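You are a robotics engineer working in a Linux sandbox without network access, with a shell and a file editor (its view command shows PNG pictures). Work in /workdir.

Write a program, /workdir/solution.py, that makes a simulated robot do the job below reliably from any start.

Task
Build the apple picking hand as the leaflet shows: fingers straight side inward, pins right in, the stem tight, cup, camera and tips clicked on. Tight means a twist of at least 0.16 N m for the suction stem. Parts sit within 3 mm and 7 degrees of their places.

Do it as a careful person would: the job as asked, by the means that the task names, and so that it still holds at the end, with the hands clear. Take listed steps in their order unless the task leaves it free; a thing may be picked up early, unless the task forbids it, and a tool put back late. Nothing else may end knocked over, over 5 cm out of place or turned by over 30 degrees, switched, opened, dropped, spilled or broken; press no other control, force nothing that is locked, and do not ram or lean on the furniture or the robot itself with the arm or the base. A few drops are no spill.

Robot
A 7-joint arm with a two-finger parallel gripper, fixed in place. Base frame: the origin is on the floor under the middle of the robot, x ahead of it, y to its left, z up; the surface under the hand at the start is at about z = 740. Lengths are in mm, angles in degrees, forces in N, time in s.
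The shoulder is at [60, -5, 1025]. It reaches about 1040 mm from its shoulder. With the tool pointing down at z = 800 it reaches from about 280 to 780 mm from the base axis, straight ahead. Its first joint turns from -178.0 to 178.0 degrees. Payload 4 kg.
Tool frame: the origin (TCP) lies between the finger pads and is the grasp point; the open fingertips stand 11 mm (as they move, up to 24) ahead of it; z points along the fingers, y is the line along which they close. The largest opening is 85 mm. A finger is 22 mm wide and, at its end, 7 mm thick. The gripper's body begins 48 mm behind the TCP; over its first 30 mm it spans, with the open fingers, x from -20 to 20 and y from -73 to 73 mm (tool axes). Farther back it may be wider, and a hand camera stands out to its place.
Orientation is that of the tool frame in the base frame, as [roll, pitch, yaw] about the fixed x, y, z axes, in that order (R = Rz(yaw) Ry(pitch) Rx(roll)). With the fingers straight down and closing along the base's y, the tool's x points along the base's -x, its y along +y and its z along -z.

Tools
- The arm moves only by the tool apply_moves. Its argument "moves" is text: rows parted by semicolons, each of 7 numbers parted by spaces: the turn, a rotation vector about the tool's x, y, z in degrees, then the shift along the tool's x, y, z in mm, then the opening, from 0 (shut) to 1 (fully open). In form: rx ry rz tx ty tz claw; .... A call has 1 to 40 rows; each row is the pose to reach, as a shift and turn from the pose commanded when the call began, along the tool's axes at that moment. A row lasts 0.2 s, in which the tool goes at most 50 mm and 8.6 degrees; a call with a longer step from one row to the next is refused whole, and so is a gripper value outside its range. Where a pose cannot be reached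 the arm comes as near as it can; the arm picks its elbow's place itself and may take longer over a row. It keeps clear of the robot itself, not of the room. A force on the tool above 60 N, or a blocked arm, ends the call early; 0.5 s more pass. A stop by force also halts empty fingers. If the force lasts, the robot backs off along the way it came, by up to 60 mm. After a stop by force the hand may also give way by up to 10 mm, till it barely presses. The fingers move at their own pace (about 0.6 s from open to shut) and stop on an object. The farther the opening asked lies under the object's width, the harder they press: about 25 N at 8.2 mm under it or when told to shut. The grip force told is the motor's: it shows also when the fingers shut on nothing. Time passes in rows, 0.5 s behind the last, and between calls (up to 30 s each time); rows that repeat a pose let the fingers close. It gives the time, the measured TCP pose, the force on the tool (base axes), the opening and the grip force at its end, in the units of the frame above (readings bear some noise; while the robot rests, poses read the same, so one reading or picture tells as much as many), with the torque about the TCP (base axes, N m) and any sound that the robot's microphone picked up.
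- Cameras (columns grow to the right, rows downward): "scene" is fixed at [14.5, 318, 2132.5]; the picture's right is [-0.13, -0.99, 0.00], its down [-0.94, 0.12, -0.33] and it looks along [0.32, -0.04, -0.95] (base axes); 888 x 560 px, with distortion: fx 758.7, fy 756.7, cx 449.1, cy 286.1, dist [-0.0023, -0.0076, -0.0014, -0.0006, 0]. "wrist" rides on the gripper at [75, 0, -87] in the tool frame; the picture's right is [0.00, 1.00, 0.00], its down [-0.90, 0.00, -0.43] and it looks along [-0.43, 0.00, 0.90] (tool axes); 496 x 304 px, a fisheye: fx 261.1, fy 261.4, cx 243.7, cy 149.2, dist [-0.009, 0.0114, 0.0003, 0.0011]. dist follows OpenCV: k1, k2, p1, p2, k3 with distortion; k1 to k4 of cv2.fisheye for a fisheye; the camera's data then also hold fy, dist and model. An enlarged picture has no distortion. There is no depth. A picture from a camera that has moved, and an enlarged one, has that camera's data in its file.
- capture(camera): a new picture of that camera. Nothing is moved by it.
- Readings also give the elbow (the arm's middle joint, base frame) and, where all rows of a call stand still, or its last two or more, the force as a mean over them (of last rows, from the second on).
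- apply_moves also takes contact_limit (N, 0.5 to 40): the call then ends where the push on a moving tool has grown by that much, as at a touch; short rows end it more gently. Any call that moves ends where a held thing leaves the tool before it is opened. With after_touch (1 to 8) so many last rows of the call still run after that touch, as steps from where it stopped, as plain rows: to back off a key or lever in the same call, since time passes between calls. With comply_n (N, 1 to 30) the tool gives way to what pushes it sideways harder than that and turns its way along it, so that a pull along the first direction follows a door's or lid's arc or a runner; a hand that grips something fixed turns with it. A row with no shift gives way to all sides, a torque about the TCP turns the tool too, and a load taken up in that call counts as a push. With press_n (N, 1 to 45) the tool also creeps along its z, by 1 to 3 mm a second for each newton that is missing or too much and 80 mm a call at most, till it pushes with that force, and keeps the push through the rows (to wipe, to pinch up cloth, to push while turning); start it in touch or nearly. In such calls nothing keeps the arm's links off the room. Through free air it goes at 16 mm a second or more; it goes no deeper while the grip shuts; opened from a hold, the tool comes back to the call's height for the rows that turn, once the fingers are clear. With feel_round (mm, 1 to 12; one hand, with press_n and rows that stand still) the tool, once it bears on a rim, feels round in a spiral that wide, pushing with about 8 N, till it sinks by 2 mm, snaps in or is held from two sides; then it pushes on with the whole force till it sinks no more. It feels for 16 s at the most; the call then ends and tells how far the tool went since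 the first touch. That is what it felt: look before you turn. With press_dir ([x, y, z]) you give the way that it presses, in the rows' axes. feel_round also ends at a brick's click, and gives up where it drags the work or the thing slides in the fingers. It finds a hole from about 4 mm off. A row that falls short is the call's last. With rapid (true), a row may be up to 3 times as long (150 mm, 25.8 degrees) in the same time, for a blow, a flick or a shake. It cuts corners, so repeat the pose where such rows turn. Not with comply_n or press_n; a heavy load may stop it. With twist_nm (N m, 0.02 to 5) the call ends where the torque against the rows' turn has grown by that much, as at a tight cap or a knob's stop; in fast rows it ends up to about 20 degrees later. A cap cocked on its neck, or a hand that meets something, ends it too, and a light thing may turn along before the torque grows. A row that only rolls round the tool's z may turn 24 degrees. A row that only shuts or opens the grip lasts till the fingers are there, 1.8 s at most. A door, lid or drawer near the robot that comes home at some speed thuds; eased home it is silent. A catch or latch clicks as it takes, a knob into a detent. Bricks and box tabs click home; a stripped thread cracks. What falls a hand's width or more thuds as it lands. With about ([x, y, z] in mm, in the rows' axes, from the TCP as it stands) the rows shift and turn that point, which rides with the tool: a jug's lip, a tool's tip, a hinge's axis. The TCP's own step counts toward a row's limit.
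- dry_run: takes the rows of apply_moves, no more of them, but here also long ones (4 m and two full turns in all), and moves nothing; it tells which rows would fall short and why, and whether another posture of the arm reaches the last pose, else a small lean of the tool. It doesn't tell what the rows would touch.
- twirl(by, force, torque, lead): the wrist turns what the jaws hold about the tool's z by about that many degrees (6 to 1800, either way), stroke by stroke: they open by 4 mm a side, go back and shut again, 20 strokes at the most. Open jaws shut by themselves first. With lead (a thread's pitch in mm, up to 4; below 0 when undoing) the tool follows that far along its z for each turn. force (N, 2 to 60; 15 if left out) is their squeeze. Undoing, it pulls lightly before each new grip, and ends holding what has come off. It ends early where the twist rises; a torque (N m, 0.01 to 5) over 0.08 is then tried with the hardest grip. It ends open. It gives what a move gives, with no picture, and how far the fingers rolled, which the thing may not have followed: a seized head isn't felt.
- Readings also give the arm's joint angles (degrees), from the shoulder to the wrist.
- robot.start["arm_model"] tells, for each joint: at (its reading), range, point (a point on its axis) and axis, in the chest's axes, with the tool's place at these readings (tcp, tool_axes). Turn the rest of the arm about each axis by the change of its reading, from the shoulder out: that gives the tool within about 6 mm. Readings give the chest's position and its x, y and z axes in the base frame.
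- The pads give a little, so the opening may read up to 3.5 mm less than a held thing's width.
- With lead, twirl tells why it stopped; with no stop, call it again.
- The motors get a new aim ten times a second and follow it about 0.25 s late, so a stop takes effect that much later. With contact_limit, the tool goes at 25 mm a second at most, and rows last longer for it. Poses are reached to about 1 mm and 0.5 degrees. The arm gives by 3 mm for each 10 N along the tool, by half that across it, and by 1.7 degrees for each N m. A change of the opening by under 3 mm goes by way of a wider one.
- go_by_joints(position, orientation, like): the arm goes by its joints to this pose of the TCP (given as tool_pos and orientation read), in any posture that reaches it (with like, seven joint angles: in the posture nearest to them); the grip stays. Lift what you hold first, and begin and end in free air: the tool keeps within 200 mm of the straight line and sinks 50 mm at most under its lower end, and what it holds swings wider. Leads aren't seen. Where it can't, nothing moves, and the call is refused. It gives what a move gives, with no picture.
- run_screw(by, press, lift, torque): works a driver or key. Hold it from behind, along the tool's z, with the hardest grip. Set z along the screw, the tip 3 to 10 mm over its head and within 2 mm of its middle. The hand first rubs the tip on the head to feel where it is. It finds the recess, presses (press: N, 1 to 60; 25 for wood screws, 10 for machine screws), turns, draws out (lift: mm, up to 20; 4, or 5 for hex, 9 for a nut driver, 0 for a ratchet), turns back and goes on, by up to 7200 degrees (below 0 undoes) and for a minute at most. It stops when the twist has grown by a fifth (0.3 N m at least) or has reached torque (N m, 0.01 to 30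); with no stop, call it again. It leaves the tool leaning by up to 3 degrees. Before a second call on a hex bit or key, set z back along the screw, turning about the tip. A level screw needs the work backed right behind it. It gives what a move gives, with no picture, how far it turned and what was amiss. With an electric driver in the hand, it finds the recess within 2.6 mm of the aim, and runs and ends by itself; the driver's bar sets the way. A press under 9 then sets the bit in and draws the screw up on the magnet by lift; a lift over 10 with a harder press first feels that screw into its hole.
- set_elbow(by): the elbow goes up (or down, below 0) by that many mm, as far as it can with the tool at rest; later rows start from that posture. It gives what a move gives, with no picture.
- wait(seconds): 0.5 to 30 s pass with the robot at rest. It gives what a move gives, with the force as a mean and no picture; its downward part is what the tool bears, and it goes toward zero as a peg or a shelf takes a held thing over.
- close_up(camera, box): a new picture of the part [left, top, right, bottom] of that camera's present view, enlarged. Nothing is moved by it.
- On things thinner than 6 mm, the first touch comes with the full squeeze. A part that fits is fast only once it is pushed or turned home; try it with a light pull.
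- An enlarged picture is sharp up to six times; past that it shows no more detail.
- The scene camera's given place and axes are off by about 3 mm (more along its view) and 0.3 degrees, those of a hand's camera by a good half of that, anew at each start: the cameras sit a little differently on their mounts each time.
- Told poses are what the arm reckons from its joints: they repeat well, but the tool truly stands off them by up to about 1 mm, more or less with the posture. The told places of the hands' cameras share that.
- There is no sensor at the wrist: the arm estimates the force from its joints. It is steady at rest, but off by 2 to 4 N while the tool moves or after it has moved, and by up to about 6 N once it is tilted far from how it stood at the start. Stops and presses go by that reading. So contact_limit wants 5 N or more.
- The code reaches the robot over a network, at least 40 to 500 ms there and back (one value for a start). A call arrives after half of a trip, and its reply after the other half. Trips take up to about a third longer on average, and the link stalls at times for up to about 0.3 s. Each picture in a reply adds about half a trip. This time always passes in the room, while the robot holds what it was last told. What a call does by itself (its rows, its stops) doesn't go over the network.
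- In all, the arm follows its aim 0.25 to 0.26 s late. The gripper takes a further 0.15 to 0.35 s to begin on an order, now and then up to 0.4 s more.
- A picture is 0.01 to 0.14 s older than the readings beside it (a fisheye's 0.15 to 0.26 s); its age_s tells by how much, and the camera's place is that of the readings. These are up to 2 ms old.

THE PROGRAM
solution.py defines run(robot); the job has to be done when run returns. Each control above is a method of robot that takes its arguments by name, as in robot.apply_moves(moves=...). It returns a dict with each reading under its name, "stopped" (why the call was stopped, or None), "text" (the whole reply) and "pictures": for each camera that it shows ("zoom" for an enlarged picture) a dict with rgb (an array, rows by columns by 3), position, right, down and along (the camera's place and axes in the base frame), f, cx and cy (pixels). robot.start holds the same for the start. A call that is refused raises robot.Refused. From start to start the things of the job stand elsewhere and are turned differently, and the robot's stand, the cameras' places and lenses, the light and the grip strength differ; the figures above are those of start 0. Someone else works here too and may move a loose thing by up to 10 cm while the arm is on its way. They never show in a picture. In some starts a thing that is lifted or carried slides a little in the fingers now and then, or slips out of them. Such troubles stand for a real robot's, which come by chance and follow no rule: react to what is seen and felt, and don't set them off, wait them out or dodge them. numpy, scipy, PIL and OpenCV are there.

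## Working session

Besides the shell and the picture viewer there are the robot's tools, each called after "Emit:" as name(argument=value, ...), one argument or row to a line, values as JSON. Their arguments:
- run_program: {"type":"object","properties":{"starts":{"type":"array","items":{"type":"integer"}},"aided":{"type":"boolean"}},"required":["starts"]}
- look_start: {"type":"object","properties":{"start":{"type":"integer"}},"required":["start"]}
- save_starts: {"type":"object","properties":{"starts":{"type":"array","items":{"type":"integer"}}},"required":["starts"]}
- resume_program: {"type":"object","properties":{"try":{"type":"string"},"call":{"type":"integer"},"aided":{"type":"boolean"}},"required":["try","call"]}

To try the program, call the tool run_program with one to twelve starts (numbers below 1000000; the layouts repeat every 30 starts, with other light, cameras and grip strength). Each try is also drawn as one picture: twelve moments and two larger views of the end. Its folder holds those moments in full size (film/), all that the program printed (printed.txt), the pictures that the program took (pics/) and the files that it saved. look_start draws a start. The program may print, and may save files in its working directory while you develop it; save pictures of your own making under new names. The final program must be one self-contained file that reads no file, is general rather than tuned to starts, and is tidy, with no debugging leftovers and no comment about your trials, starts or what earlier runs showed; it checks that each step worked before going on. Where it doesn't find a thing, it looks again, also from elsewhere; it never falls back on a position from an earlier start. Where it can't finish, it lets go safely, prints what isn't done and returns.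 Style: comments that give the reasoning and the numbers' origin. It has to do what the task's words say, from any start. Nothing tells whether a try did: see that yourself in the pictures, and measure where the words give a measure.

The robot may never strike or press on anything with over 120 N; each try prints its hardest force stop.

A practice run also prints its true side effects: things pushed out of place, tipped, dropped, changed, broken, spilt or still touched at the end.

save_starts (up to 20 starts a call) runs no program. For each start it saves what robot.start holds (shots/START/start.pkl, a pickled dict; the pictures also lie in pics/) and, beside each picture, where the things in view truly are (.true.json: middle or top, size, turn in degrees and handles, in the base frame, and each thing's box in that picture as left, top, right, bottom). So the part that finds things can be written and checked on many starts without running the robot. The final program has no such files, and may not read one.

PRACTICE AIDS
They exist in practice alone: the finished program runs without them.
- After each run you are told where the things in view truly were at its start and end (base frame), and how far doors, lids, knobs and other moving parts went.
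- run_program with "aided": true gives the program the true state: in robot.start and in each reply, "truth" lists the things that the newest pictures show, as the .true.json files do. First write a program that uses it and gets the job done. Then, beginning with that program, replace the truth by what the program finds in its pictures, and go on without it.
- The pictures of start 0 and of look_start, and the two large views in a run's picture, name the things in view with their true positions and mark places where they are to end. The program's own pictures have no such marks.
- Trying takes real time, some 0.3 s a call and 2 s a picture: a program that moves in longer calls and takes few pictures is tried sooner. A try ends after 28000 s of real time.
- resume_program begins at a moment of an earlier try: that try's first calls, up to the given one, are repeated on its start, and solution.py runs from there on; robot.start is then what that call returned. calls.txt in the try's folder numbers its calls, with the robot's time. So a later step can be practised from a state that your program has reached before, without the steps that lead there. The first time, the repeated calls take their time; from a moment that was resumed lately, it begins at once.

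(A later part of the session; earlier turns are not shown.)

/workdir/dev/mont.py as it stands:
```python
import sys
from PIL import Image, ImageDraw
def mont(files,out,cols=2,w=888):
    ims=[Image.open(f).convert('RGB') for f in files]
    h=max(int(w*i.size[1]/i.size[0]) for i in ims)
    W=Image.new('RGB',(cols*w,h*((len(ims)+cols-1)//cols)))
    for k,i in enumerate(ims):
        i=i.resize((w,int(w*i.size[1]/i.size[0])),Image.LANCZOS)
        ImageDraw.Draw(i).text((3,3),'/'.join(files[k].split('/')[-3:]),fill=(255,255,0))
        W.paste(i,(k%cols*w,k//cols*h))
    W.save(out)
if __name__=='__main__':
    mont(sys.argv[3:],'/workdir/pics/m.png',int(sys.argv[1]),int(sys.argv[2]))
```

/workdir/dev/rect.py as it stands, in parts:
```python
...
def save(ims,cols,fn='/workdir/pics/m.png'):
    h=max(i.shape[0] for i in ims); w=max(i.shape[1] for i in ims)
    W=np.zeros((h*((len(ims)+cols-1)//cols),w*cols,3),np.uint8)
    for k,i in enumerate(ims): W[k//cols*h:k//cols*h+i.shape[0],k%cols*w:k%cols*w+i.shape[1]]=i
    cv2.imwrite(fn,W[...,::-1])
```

View /workdir/pics/m.png

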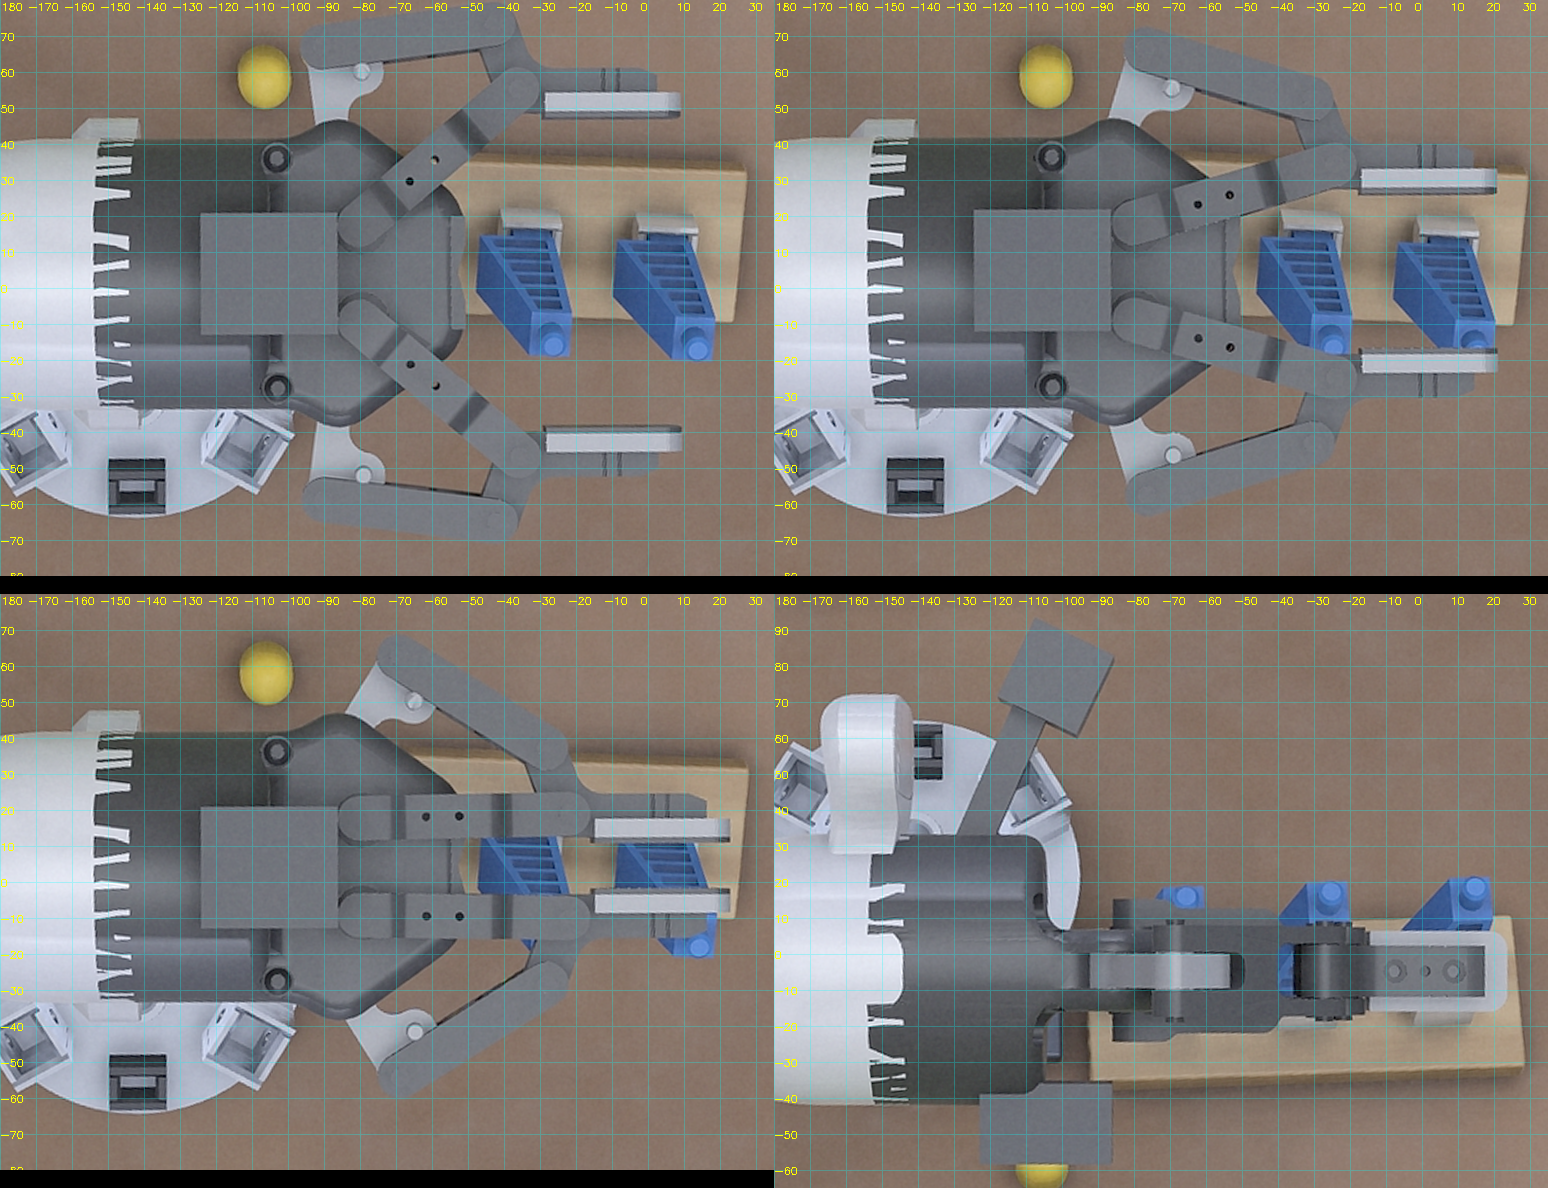

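```bash
cd /workdir/runs/004_start0; python3 ../../dev/mont.py 4 496 sockT.png neckT.png camsock.png socktop.png fingT0.png pin90.png camT.png camT2.png filT.png cupT.png stemT.png tipT.png
```

```text
(no output)
```

View /workdir/pics/m.png

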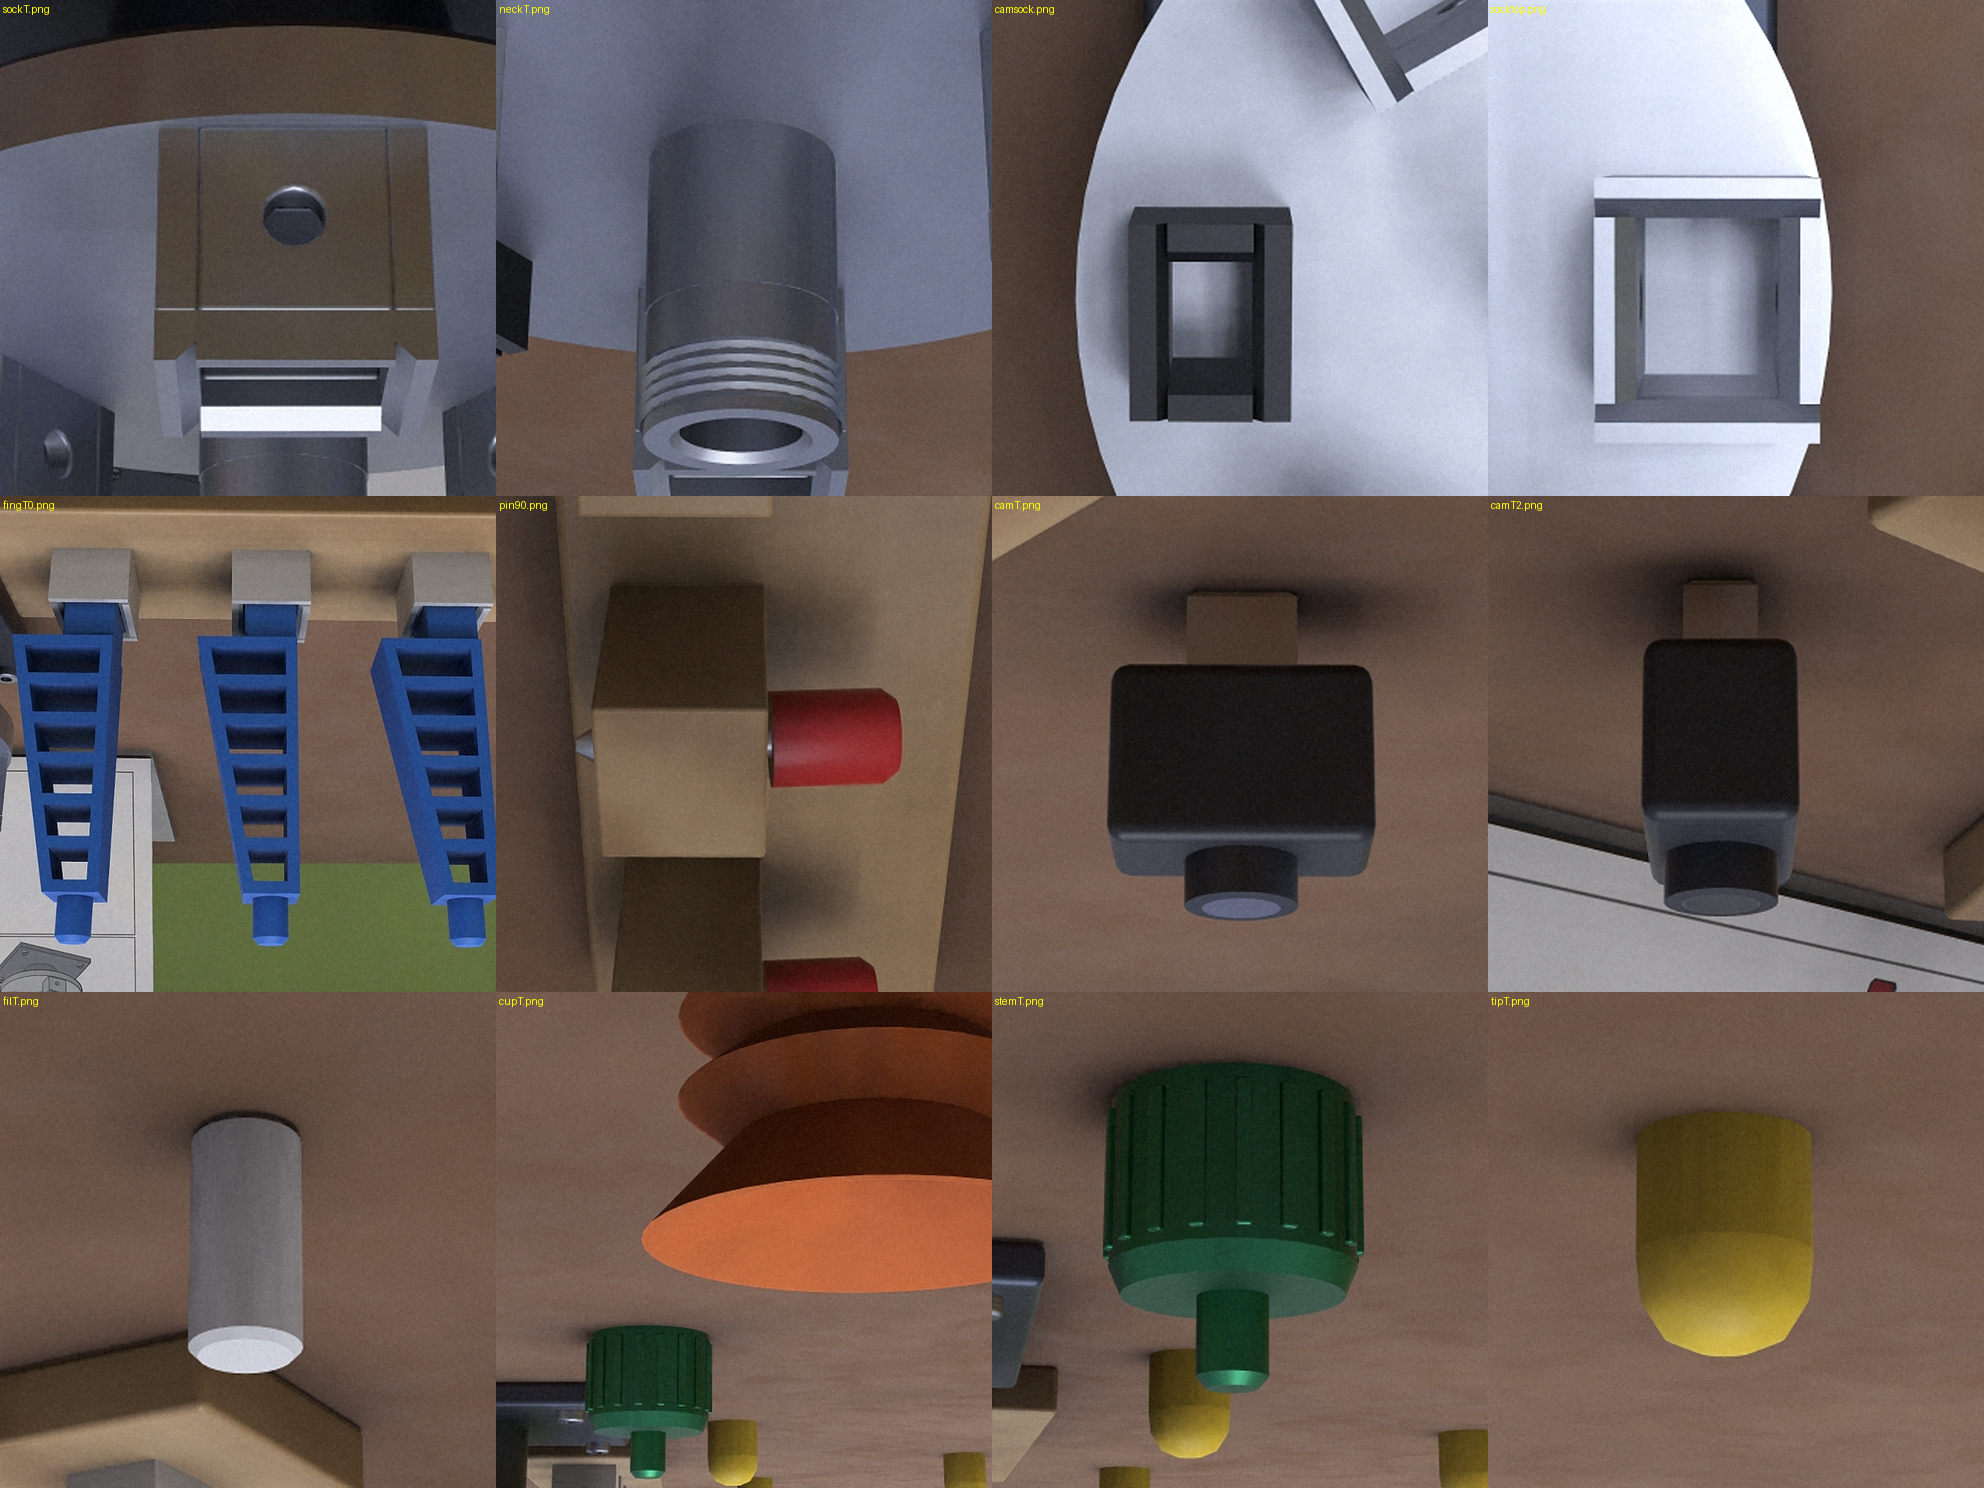

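```bash
mkdir -p /workdir/dev/src; cd /workdir/dev; cat > src/10_geom.py <<'E'
import itertools

import cv2
import numpy as np
from scipy.spatial import ConvexHull
from scipy.spatial.transform import Rotation

# --------------------------------------------------------------------------------------
# Geometry. Poses are 4 x 4 matrices; lengths are in mm and angles in degrees.
# --------------------------------------------------------------------------------------
X, Y, Z = np.eye(3)


def unit(v):
    return v / (np.linalg.norm(v, axis=-1, keepdims=True) + 1e-12)


def wrap(angle):
    return (angle + 180.0) % 360.0 - 180.0


def heading(v):
    return np.degrees(np.arctan2(v[1], v[0]))


def angle_between(a, b):
    return np.degrees(np.arccos(np.clip(unit(a) @ unit(b), -1, 1)))


def shift(v):
    pose = np.eye(4)
    pose[:3, 3] = v
    return pose


def turn(rotvec):
    pose = np.eye(4)
    pose[:3, :3] = cv2.Rodrigues(np.radians(np.asarray(rotvec, float)))[0]
    return pose


def turn_of(pose):
    return Rotation.from_matrix(pose[:3, :3]).as_rotvec(degrees=True)


def turn_about(point, rotvec):
    return shift(point) @ turn(rotvec) @ shift(-np.asarray(point))


def turn_onto(a, b):
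    """The shortest turn that takes direction a to direction b."""
    return unit(np.cross(a, b)) * angle_between(a, b)


def frame(y, z, origin):
    pose = shift(origin)
    pose[:3, :3] = np.c_[np.cross(y, z), y, z]
    return pose


def inverse(pose):
    back = np.eye(4)
    back[:3, :3] = pose[:3, :3].T
    back[:3, 3] = -pose[:3, :3].T @ pose[:3, 3]
    return back


def place(pose, points):
    return np.asarray(points, float) @ pose[:3, :3].T + pose[:3, 3]


def blend(a, b, t):
    """The pose a share t of the way from a to b."""
    pose = a @ turn(t * turn_of(inverse(a) @ b))
    pose[:3, 3] = (1 - t) * a[:3, 3] + t * b[:3, 3]
    return pose


def box(x, y, z):
    """Corners of a box; each side is a (low, high) pair or a half width."""
    spans = [(-s, s) if np.isscalar(s) else s for s in (x, y, z)]
    return np.array(list(itertools.product(*spans)), float)


def ring(radius, z, sides=36):
    a = np.arange(sides) * 2 * np.pi / sides
    return np.c_[radius * np.cos(a), radius * np.sin(a), np.full(sides, z)]


def lathe(*profile, sides=36):
    """Corners of a convex turned solid, from (radius, z) pairs."""
    return np.vstack([ring(radius, z, sides) for radius, z in profile])


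class Shape:
    """A body made of convex solids: it tells its outline, what it hides and how near it is.

    marks are closed lines on flat faces (points, face normal), such as the rim of a hole.
    The solids in plain hide and obstruct like the others, but their edges aren't looked for.
    """

    def __init__(self, solids, marks=(), plain=(), spacing=1.2):
        self.solids = [np.asarray(s, float) for s in (*solids, *plain)]
        self.corners = np.vstack(self.solids + [points for points, _ in marks])
        self.middle = (self.corners.min(0) + self.corners.max(0)) / 2
        self.radius = np.linalg.norm(self.corners - self.middle, axis=1).max()
        planes, edges, first = [], [], 0
        for k, solid in enumerate(self.solids):
            hull = ConvexHull(solid)
            planes.append(np.unique(np.round(hull.equations, 5), axis=0))
            normals = hull.equations[:, :3]
            for a, around in enumerate(hull.neighbors if k < len(solids) else ()):
                for corner, b in enumerate(around):
                    if a < b and normals[a] @ normals[b] < 0.99999:
                        ends = np.delete(hull.simplices[a], corner) + first
                        edges.append((*ends, normals[a], normals[b], normals[a] @ normals[b] < 0.5))
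            first += len(solid)
        for points, normal in marks:
            count = len(points)
            edges += [(first + i, first + (i + 1) % count, normal, normal, True) for i in range(count)]
            first += count
        self.planes = np.vstack(planes)
        self.first_plane = np.cumsum([0] + [len(p) for p in planes[:-1]])
        samples = []
        for i, j, one, other, sharp in edges:
            count = max(1, round(np.linalg.norm(self.corners[j] - self.corners[i]) / spacing))
            samples += [(i, j, (k + 0.5) / count, sharp, *one, *other) for k in range(count)]
        samples = np.reshape(samples, (-1, 10))
        self.ends, self.share = samples[:, :2].astype(int), samples[:, 2:3]
        start, end = self.corners[self.ends.T]
        self.points, self.tangents = start + self.share * (end - start), unit(end - start)
        self.sharp, self.faces = samples[:, 3] > 0, samples[:, 4:].reshape(-1, 2, 3)

    def distance(self, points):
        """How far points are from the body (never more than the true distance; below 0 inside)."""
        heights = points @ self.planes[:, :3].T + self.planes[:, 3]
        return np.maximum.reduceat(heights, self.first_plane, axis=1).min(axis=1)

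    def hides(self, points, eye, grow=-0.08):
        """Whether the sight line from each point to the eye runs through one of the solids."""
        heights = points @ self.planes[:, :3].T + self.planes[:, 3] - grow
        rates = (eye - points) @ self.planes[:, :3].T
        rates[np.abs(rates) < 1e-9] = 1e-9
        crossing = -heights / rates
        enter = np.maximum.reduceat(np.where(rates < 0, crossing, 0), self.first_plane, axis=1)
        leave = np.minimum.reduceat(np.where(rates > 0, crossing, 1), self.first_plane, axis=1)
        return (np.maximum(enter, 0) < np.minimum(leave, 1)).any(axis=1)

    def outline(self, eye):
        """Points and tangents of the edges seen from eye, and which of them bound the body."""
        facing = np.einsum('nkj,nj->nk', self.faces, unit(eye - self.points))
        rim = (facing > 0).sum(axis=1) == 1
        pick = np.flatnonzero(rim | (self.sharp & (facing > 0.1).all(axis=1)))
        pick = pick[~self.hides(self.points[pick], eye)]
        return self.points[pick], self.tangents[pick], rim[pick]


E
cat > dimfit.py <<'E'
import pickle
exec(open('/workdir/dev/src/10_geom.py').read())
from rect import save
from scipy.optimize import least_squares
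class V:
    def __init__(s,fn):
        c=pickle.load(open(fn,'rb')); s.c=c; s.rgb=c['rgb']; s.f=c['f']; s.pp=np.array([c['cx'],c['cy']])
        s.T=shift(c['position']); s.T[:3,:3]=Rotation.from_matrix(np.c_[c['right'],c['down'],c['along']]).as_matrix()
        s.im=cv2.GaussianBlur(s.rgb.astype(np.float32),(0,0),0.9)
    def pose(s,k): return s.T@shift(k[:3])@turn(k[3:6])
    def proj(s,P,k):
        q=place(inverse(s.pose(k)),P); return s.pp+s.f*(1+k[6]/100)*q[:,:2]/q[:,2:]
def match(v,uv,n,L):
    s=np.arange(-L-1,L+1.01,0.5); m=(uv[:,None]+s[None,:,None]*n[:,None]).astype(np.float32)
    t=np.c_[-n[:,1],n[:,0]].astype(np.float32)
    pr=sum(cv2.remap(v.im,m[...,0]+o*t[:,:1],m[...,1]+o*t[:,1:],cv2.INTER_CUBIC,borderMode=cv2.BORDER_REPLICATE) for o in(-1.5,0,1.5))/3
    g=np.linalg.norm(pr[:,2:]-pr[:,:-2],axis=2); s=s[1:-1]
    pk=(g[:,1:-1]>g[:,:-2])&(g[:,1:-1]>=g[:,2:])
    sc=np.where(pk,np.minimum(g[:,1:-1],25)*np.exp(-.5*(s[1:-1]/L)**2),0)
    j=sc.argmax(1)+1; r=np.arange(len(uv)); a,b,c=g[r,j-1],g[r,j],g[r,j+1]
    off=s[j]+0.25*(a-c)/(a-2*b+c-1e-6)
    return off,(sc.max(1)>3.5)
def dimfit(views,build,par,cal=np.zeros(7),calib=False,Ls=(10,7,5,3,2,2),fix=(),jit=0.0,show=None,calsig=(2,2,2,.2,.2,.2,0.3),cols=4):
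    names=list(par); x0=np.array([par[n] for n in names],float); nd=len(x0)
    x=np.r_[x0,cal,np.zeros(3*len(views))]; xp=x.copy()
    sig=np.r_[[1e-3 if n in fix else 5 for n in names],calsig if calib else [1e-4]*7,[jit+1e-4]*(3*len(views))]
    def geo(x):
        T,so,ma,pl=build(**dict(zip(names,x[:nd]))); return T,so,ma,pl
    def corners(x):
        T,so,ma,pl=geo(x); return place(T,np.vstack(list(so)+list(pl)+[p for p,_ in ma]))
    for L in Ls:
        T,so,ma,pl=geo(x); sh=Shape(so,ma,pl); M=[]; k=x[nd:nd+7]
        for vi,v in enumerate(views):
            eye=place(inverse(T),v.pose(k)[:3,3])
            fa=np.einsum('nkj,nj->nk',sh.faces,unit(eye-sh.points))
            pick=np.flatnonzero(((fa>0).sum(1)==1)|(sh.sharp&(fa>.1).all(1))); pick=pick[~sh.hides(sh.points[pick],eye)]
            j=x[nd+7+3*vi:][:3]
            uv=v.proj(place(T,sh.points[pick])+j,k); t=unit(v.proj(place(T,sh.points[pick]+.1*sh.tangents[pick])+j,k)-uv); n=np.c_[t[:,1],-t[:,0]]
            off,ok=match(v,uv,n,L); ins=(uv>3).all(1)&(uv<np.array(v.rgb.shape[1::-1])-4).all(1); ok&=ins
            M.append((sh.ends[pick][ok],sh.share[pick][ok],(uv+off[:,None]*n)[ok],n[ok],uv[ins]))
        def res(x):
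            C=corners(x); out=[]
            for vi,(v,(e,s,m,n,_)) in enumerate(zip(views,M)):
                P=C[e[:,0]]*(1-s)+C[e[:,1]]*s+x[nd+7+3*vi:][:3]
                out.append(((v.proj(P,x[nd:nd+7])-m)*n).sum(1))
            return np.concatenate(out)
        r=res(x); J=np.stack([(res(x+1e-3*e)-r)/1e-3 for e in np.eye(len(x))],1); d=np.zeros(len(x))
        for it in range(15):
            w=1/(1+((r+J@d)/(max(L/5,.4)))**2)
            d=np.linalg.solve(J.T@(J*w[:,None])+np.diag(10/sig**2),-J.T@(w*r)-10*(x-xp)/sig**2)
        x=x+d
    r=res(x)
    print('n',len(r),'mad',np.median(abs(r)).round(2),{n:round(float(a),2) for n,a in zip(names,x)},'cal',x[nd:nd+7].round(3))
    if jit: print(x[nd+7:].reshape(-1,3).round(2).tolist())
    ims=[]
    for v,m in zip(views,M):
        im=v.rgb.copy()
        for p in m[4]: im[int(round(p[1])),int(round(p[0]))]=(0,255,0)
        ims.append(im)
    return dict(zip(names,x[:nd])),x[nd:nd+7],ims
def load(run,*ns): return [V(f'/workdir/runs/{run}/{n}.pkl') for n in ns]
E
cat > f1.py <<'E'
from dimfit import *
vs=load('004_start0',*[f'palmA{y}' for y in (0,90,180,270)],*[f'palmB{y}' for y in (45,135,225,315)],'palmT0','palmT60')
def b0(x,y,z,R): return shift([x,y,z]),[],[(ring(R,0,200),Z)],[lathe((R,-8),(R,0))]
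p,cal,ims=dimfit(vs,b0,dict(x=547,y=300,z=780,R=60),calib=True,Ls=(25,20,12,8,5,3,2))
def b1(x,y,z,yaw,R,rn,hn,r0,r1,sw,sh,c0,c1,cw,ch):
    so=[lathe((rn,0),(rn,hn))]+[place(turn(Z*a),box((r0,r1),sw,(0,sh))) for a in(60,180,300)]+[box((c0,c1),cw,(0,ch))]
    return shift([x,y,z])@turn(Z*yaw),so,[(ring(R,0,200),Z)],[lathe((R,-8),(R,0))]
p.update(yaw=0,rn=10.5,hn=30,r0=33,r1=58,sw=14.3,sh=24,c0=37,c1=53,cw=10,ch=12)
p,cal,ims=dimfit(vs,b1,p,cal=cal,calib=True,Ls=(8,8,5,3,2,2))
p,cal,ims=dimfit(vs,b1,p,cal=cal,calib=True,Ls=(3,2,2),jit=.3)
save(ims[:2]+ims[4:5]+ims[8:9],4)
E
time python3 f1.py
```

```text
n 3167 mad 0.47 {'x': 551.92, 'y': 309.66, 'z': 777.91, 'R': 60.75} cal [ 0.188 -5.512 10.436  0.164  0.093 -0.019  0.031]
n 9109 mad 0.42 {'x': 551.91, 'y': 309.62, 'z': 775.92, 'R': 60.29, 'yaw': -0.1, 'rn': 10.53, 'hn': 33.04, 'r0': 34.81, 'r1': 57.68, 'sw': 13.47, 'sh': 25.01, 'c0': 36.77, 'c1': 53.71, 'cw': 10.47, 'ch': 12.09} cal [ 1.5800e-01 -6.8190e+00  1.3951e+01  6.8000e-02  1.0900e-01 -1.0000e-03
  5.3000e-02]
n 9138 mad 0.18 {'x': 551.91, 'y': 309.63, 'z': 776.13, 'R': 60.05, 'yaw': -0.06, 'rn': 10.51, 'hn': 32.99, 'r0': 34.65, 'r1': 57.48, 'sw': 13.39, 'sh': 24.94, 'c0': 36.59, 'c1': 53.48, 'cw': 10.43, 'ch': 12.03} cal [ 0.154 -6.523 14.731  0.119  0.092 -0.026  0.04 ]
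[[-0.01, -0.22, 0.17], [-0.3, 0.02, 0.14], [-0.11, -0.03, -0.04], [-0.17, -0.07, -0.1], [0.06, -0.21, -0.03], [0.12, 0.13, 0.01], [0.09, 0.07, -0.13], [0.29, 0.22, 0.06], [-0.0, 0.09, -0.01], [0.03, -0.01, -0.08]]
real	0m2.337s
user	0m3.711s
sys	0m0.209s
```

View /workdir/pics/m.png

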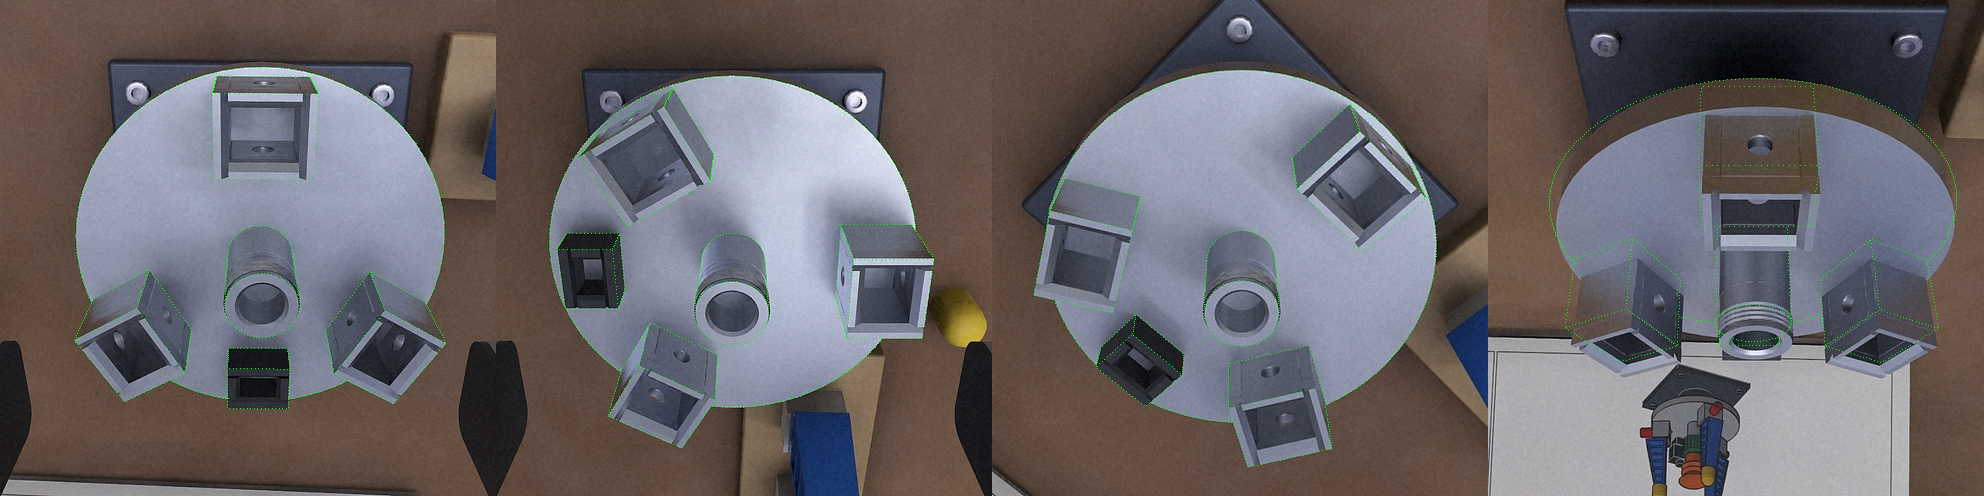

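```bash
cd /workdir/dev; cat > f1.py <<'E'
from dimfit import *
R4='004_start0'
vs=load(R4,*[f'palmA{y}' for y in (0,90,180,270)],*[f'palmB{y}' for y in (45,135,225,315)],'palmT0','palmT60','sockT','neckT','camsock','socktop')
def b1(x,y,z,yaw,R,rn,hn,r0,r1,sw,sh,c0,c1,cw,ch,hz,hr,ri,pw,pz,th):
    so=[lathe((rn,0),(rn,hn))]+[place(turn(Z*a),box((r0,r1),sw,(0,sh))) for a in(60,180,300)]+[box((c0,c1),cw,(0,ch)),box(pw,pw,(740-z,pz)),lathe((R,-th),(R,0),sides=64)]
    ma=[(ring(ri,hn),Z)]
    for a in (60,180,300):
        for r,s in((r0,-1),(r1,1)):
            T=turn(Z*a)@shift([r,0,hz])@turn(Y*90*s); ma.append((place(T,ring(hr,0,24)),T[:3,2]))
    return shift([x,y,z])@turn(Z*yaw),so,ma,[]
p={'x': 551.91, 'y': 309.63, 'z': 790.13, 'R': 60.05, 'yaw': -0.06, 'rn': 10.51, 'hn': 32.99, 'r0': 34.65, 'r1': 57.48, 'sw': 13.39, 'sh': 24.94, 'c0': 36.59, 'c1': 53.48, 'cw': 10.43, 'ch': 12.03,'hz':10,'hr':3.1,'ri':7.8,'pw':55,'pz':-44,'th':10}
p,cal,ims=dimfit(vs,b1,p,cal=np.array([.15,-.4,2,.1,.1,0,0]),calib=True,Ls=(10,8,8,5,3,2,2))
p,cal,ims=dimfit(vs,b1,p,cal=cal,calib=True,Ls=(4,3,2,2),jit=.3)
pickle.dump(cal,open('cal0.pkl','wb'))
out=ims[8:9]+ims[10:13]
def bt(x,y,z,r,h1,r2,h2,r3,h3,r4,h4): return shift([x,y,z]),[lathe((r,0),(r,h1),(r2,h2),(r3,h3),(r4,h4))],[],[]
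out+=dimfit(load(R4,'tipT'),bt,dict(x=349,y=472,z=740,r=9.5,h1=14,r2=8.9,h2=17.5,r3=6.3,h3=21.5,r4=2.4,h4=23.5),cal,fix=('z',))[2]
out+=dimfit(load('003_start0','tip_t35','palm0','palm90','fing_80'),bt,dict(x=455,y=357,z=740,r=9.5,h1=14,r2=8.9,h2=17.5,r3=6.3,h3=21.5,r4=2.4,h4=23.5),cal)[2][:1]
def bf(x,y,z,r,h,c): return shift([x,y,z]),[lathe((r-c,0),(r,c),(r,h-c),(r-c,h))],[],[]
out+=dimfit(load(R4,'filT'),bf,dict(x=492,y=-91,z=740,r=6,h=26,c=1),cal,fix=('z',))[2]
def bs(x,y,z,r,h1,r2,h2,rs,hs,c): return shift([x,y,z]),[lathe((r,0),(r,h1),(r2,h2)),lathe((rs,h2),(rs,hs-c),(rs-c,hs))],[],[]
out+=dimfit(load(R4,'stemT')+load('003_start0','stem_t35'),bs,dict(x=476,y=182,z=740,r=15.3,h1=21,r2=13.3,h2=24,rs=4,hs=36,c=1.5),cal)[2][:1]
def bc(x,y,z,r0,h0,r1,h1,rw,hw,h2,hw2,R,H): return shift([x,y,z]),[lathe((r0,0),(r0,h0)),lathe((r0,h0),(r1,h1),(rw,hw)),lathe((rw,hw),(r1,h2),(rw,hw2)),lathe((rw,hw2),(R,H))],[],[]
out+=dimfit(load('003_start0','cup_t35'),bc,dict(x=452,y=13,z=740,r0=12,h0=10,r1=17,h1=16,rw=13,hw=20,h2=24,hw2=28,R=20,H=38),cal,fix=('z',))[2]
def rb(a,b,z0,z1,c): return np.vstack([box(a,b-c,(z0+c,z1-c)),box(a-c,b,(z0+c,z1-c)),box(a-c,b-c,(z0,z1))])
def bm(x,y,z,yaw,a,b,z0,z1,c,rl,H,pa,pb): return shift([x,y,z])@turn(Z*yaw),[rb(a,b,z0,z1,c),lathe((rl,z1),(rl,H)),box(pa,pb,(0,z0))],[],[]
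out+=dimfit(load(R4,'camT','camT2')+load('003_start0','cam_t35'),bm,dict(x=615,y=-27,z=740,yaw=41,a=14,b=8,z0=10,z1=30,c=1.2,rl=6,H=35,pa=6.5,pb=4.5),cal)[2][:1]
def bF(x,y,z,yaw,tx,ty,th,x0,x1,w0,H,x2,x3,w1,sx,rs,HH):
    so=[]
    for o in(-50,0,50):
        so+=[s+[o,0,0] for s in(box(tx,ty,(16,th)),np.vstack([box((x0,x1),w0,(th,th))[::2],box((x2,x3),w1,(H,H))[::2]]),lathe((rs,H),(rs,HH-1.5),(rs-1.5,HH))+[sx,0,0])]
    return shift([x,y,z])@turn(Z*yaw),so,[],[]
out+=dimfit(load(R4,'fingT0','fingT45','fing180','fing270')+load('003_start0','fing_t30','fing_80'),bF,dict(x=517.5,y=453.6,z=752,yaw=-92,tx=8,ty=10,th=26,x0=-8,x1=19,w0=11,H=96,x2=-8,x3=5,w1=8.5,sx=-2.5,rs=4.3,HH=106),cal,fix=('z',),Ls=(6,5,4,3,2,2))[2][:2]
def bP(x,y,z,yaw,px,pw,ph,a,b,bh,hx,hz,hl,hr,tilt):
    so=[box(a,b,(0,bh))]
    for o in(-50,0,50):
        so+=[box((px-pw,px+pw),(o-pw,o+pw),(bh,ph)),place(shift([hx,o,hz])@turn(Y*(-90-tilt)),lathe((hr,0),(hr,hl-2),(hr-1.5,hl)))]
    return shift([x,y,z])@turn(Z*yaw),so,[],[]
out+=dimfit(load(R4,'pinH','pin0','pin90')+load('003_start0','pin_0','pin_90'),bP,dict(x=606,y=118,z=740,yaw=29,px=12,pw=11,ph=44,a=30,b=75,bh=10,hx=0,hz=34,hl=18,hr=6.5,tilt=4),cal,fix=('z',),Ls=(8,6,5,4,3,2,2))[2][:1]
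save([cv2.resize(i,(400,400),interpolation=cv2.INTER_AREA) for i in out],5)
E
time python3 f1.py
```

```text
n 13280 mad 0.49 {'x': 551.92, 'y': 309.68, 'z': 790.76, 'R': 60.22, 'yaw': -0.55, 'rn': 10.47, 'hn': 33.19, 'r0': 34.78, 'r1': 57.54, 'sw': 13.45, 'sh': 25.15, 'c0': 36.67, 'c1': 53.63, 'cw': 10.49, 'ch': 11.94, 'hz': 9.94, 'hr': 3.11, 'ri': 7.58, 'pw': 53.58, 'pz': -45.42, 'th': 10.13} cal [-0.349 -0.449  1.086  0.064  0.207  0.406 -0.018]
n 14005 mad 0.21 {'x': 551.86, 'y': 309.74, 'z': 790.65, 'R': 60.17, 'yaw': -0.11, 'rn': 10.51, 'hn': 33.12, 'r0': 34.68, 'r1': 57.51, 'sw': 13.43, 'sh': 25.09, 'c0': 36.63, 'c1': 53.56, 'cw': 10.45, 'ch': 12.08, 'hz': 10.21, 'hr': 3.04, 'ri': 7.59, 'pw': 53.64, 'pz': -45.41, 'th': 10.08} cal [ 0.034  0.051  1.769  0.194  0.086  0.018 -0.16 ]
[[0.12, -0.43, 0.13], [-0.1, 0.07, 0.08], [-0.16, -0.03, -0.07], [-0.19, -0.26, -0.08], [0.21, -0.47, -0.11], [0.28, 0.18, -0.06], [0.05, 0.16, -0.15], [0.16, 0.02, -0.0], [0.09, 0.54, 0.17], [-0.13, 0.05, 0.14], [-0.2, 0.41, -0.18], [-0.33, 0.15, 0.21], [0.08, -0.34, -0.06], [0.13, -0.05, 0.03]]
n 80 mad 0.1 {'x': 350.96, 'y': 469.93, 'z': 740.0, 'r': 9.42, 'h1': 13.55, 'r2': 8.93, 'h2': 17.85, 'r3': 6.46, 'h3': 21.81, 'r4': 3.0, 'h4': 23.29} cal [ 0.034  0.051  1.769  0.194  0.086  0.018 -0.16 ]
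n 275 mad 0.68 {'x': 456.79, 'y': 355.36, 'z': 738.64, 'r': 9.49, 'h1': 13.38, 'r2': 9.02, 'h2': 17.98, 'r3': 6.54, 'h3': 21.98, 'r4': 2.4, 'h4': 23.5} cal [ 0.034  0.051  1.769  0.194  0.086  0.018 -0.16 ]
n 72 mad 0.15 {'x': 493.49, 'y': -91.23, 'z': 740.0, 'r': 5.96, 'h': 24.6, 'c': -0.07} cal [ 0.034  0.051  1.769  0.194  0.086  0.018 -0.16 ]
n 278 mad 0.22 {'x': 477.1, 'y': 180.37, 'z': 739.98, 'r': 16.24, 'h1': 18.77, 'r2': 13.86, 'h2': 24.49, 'rs': 4.44, 'hs': 36.14, 'c': 2.57} cal [ 0.034  0.051  1.769  0.194  0.086  0.018 -0.16 ]
n 246 mad 0.1 {'x': 450.26, 'y': 11.95, 'z': 740.0, 'r0': 11.94, 'h0': 10.8, 'r1': 16.85, 'h1': 16.74, 'rw': 16.16, 'hw': 18.84, 'h2': 24.2, 'hw2': 33.62, 'R': 19.81, 'H': 37.58} cal [ 0.034  0.051  1.769  0.194  0.086  0.018 -0.16 ]
n 317 mad 0.37 {'x': 616.24, 'y': -27.32, 'z': 739.32, 'yaw': 40.75, 'a': 13.98, 'b': 7.99, 'z0': 8.82, 'z1': 29.99, 'c': 2.22, 'rl': 6.02, 'H': 35.01, 'pa': 6.08, 'pb': 4.05} cal [ 0.034  0.051  1.769  0.194  0.086  0.018 -0.16 ]
n 5260 mad 0.58 {'x': 519.52, 'y': 453.88, 'z': 752.0, 'yaw': -92.34, 'tx': 8.31, 'ty': 11.04, 'th': 24.91, 'x0': -7.61, 'x1': 19.42, 'w0': 11.0, 'H': 94.12, 'x2': -7.19, 'x3': 6.73, 'w1': 8.13, 'sx': -0.24, 'rs': 4.48, 'HH': 105.47} cal [ 0.034  0.051  1.769  0.194  0.086  0.018 -0.16 ]
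n 2941 mad 0.42 {'x': 607.87, 'y': 116.47, 'z': 740.0, 'yaw': 28.73, 'px': 11.21, 'pw': 11.57, 'ph': 43.28, 'a': 29.75, 'b': 74.51, 'bh': 11.23, 'hx': 0.67, 'hz': 32.91, 'hl': 17.4, 'hr': 6.33, 'tilt': 3.97} cal [ 0.034  0.051  1.769  0.194  0.086  0.018 -0.16 ]
real	0m5.710s
user	0m10.072s
sys	0m0.162s
```

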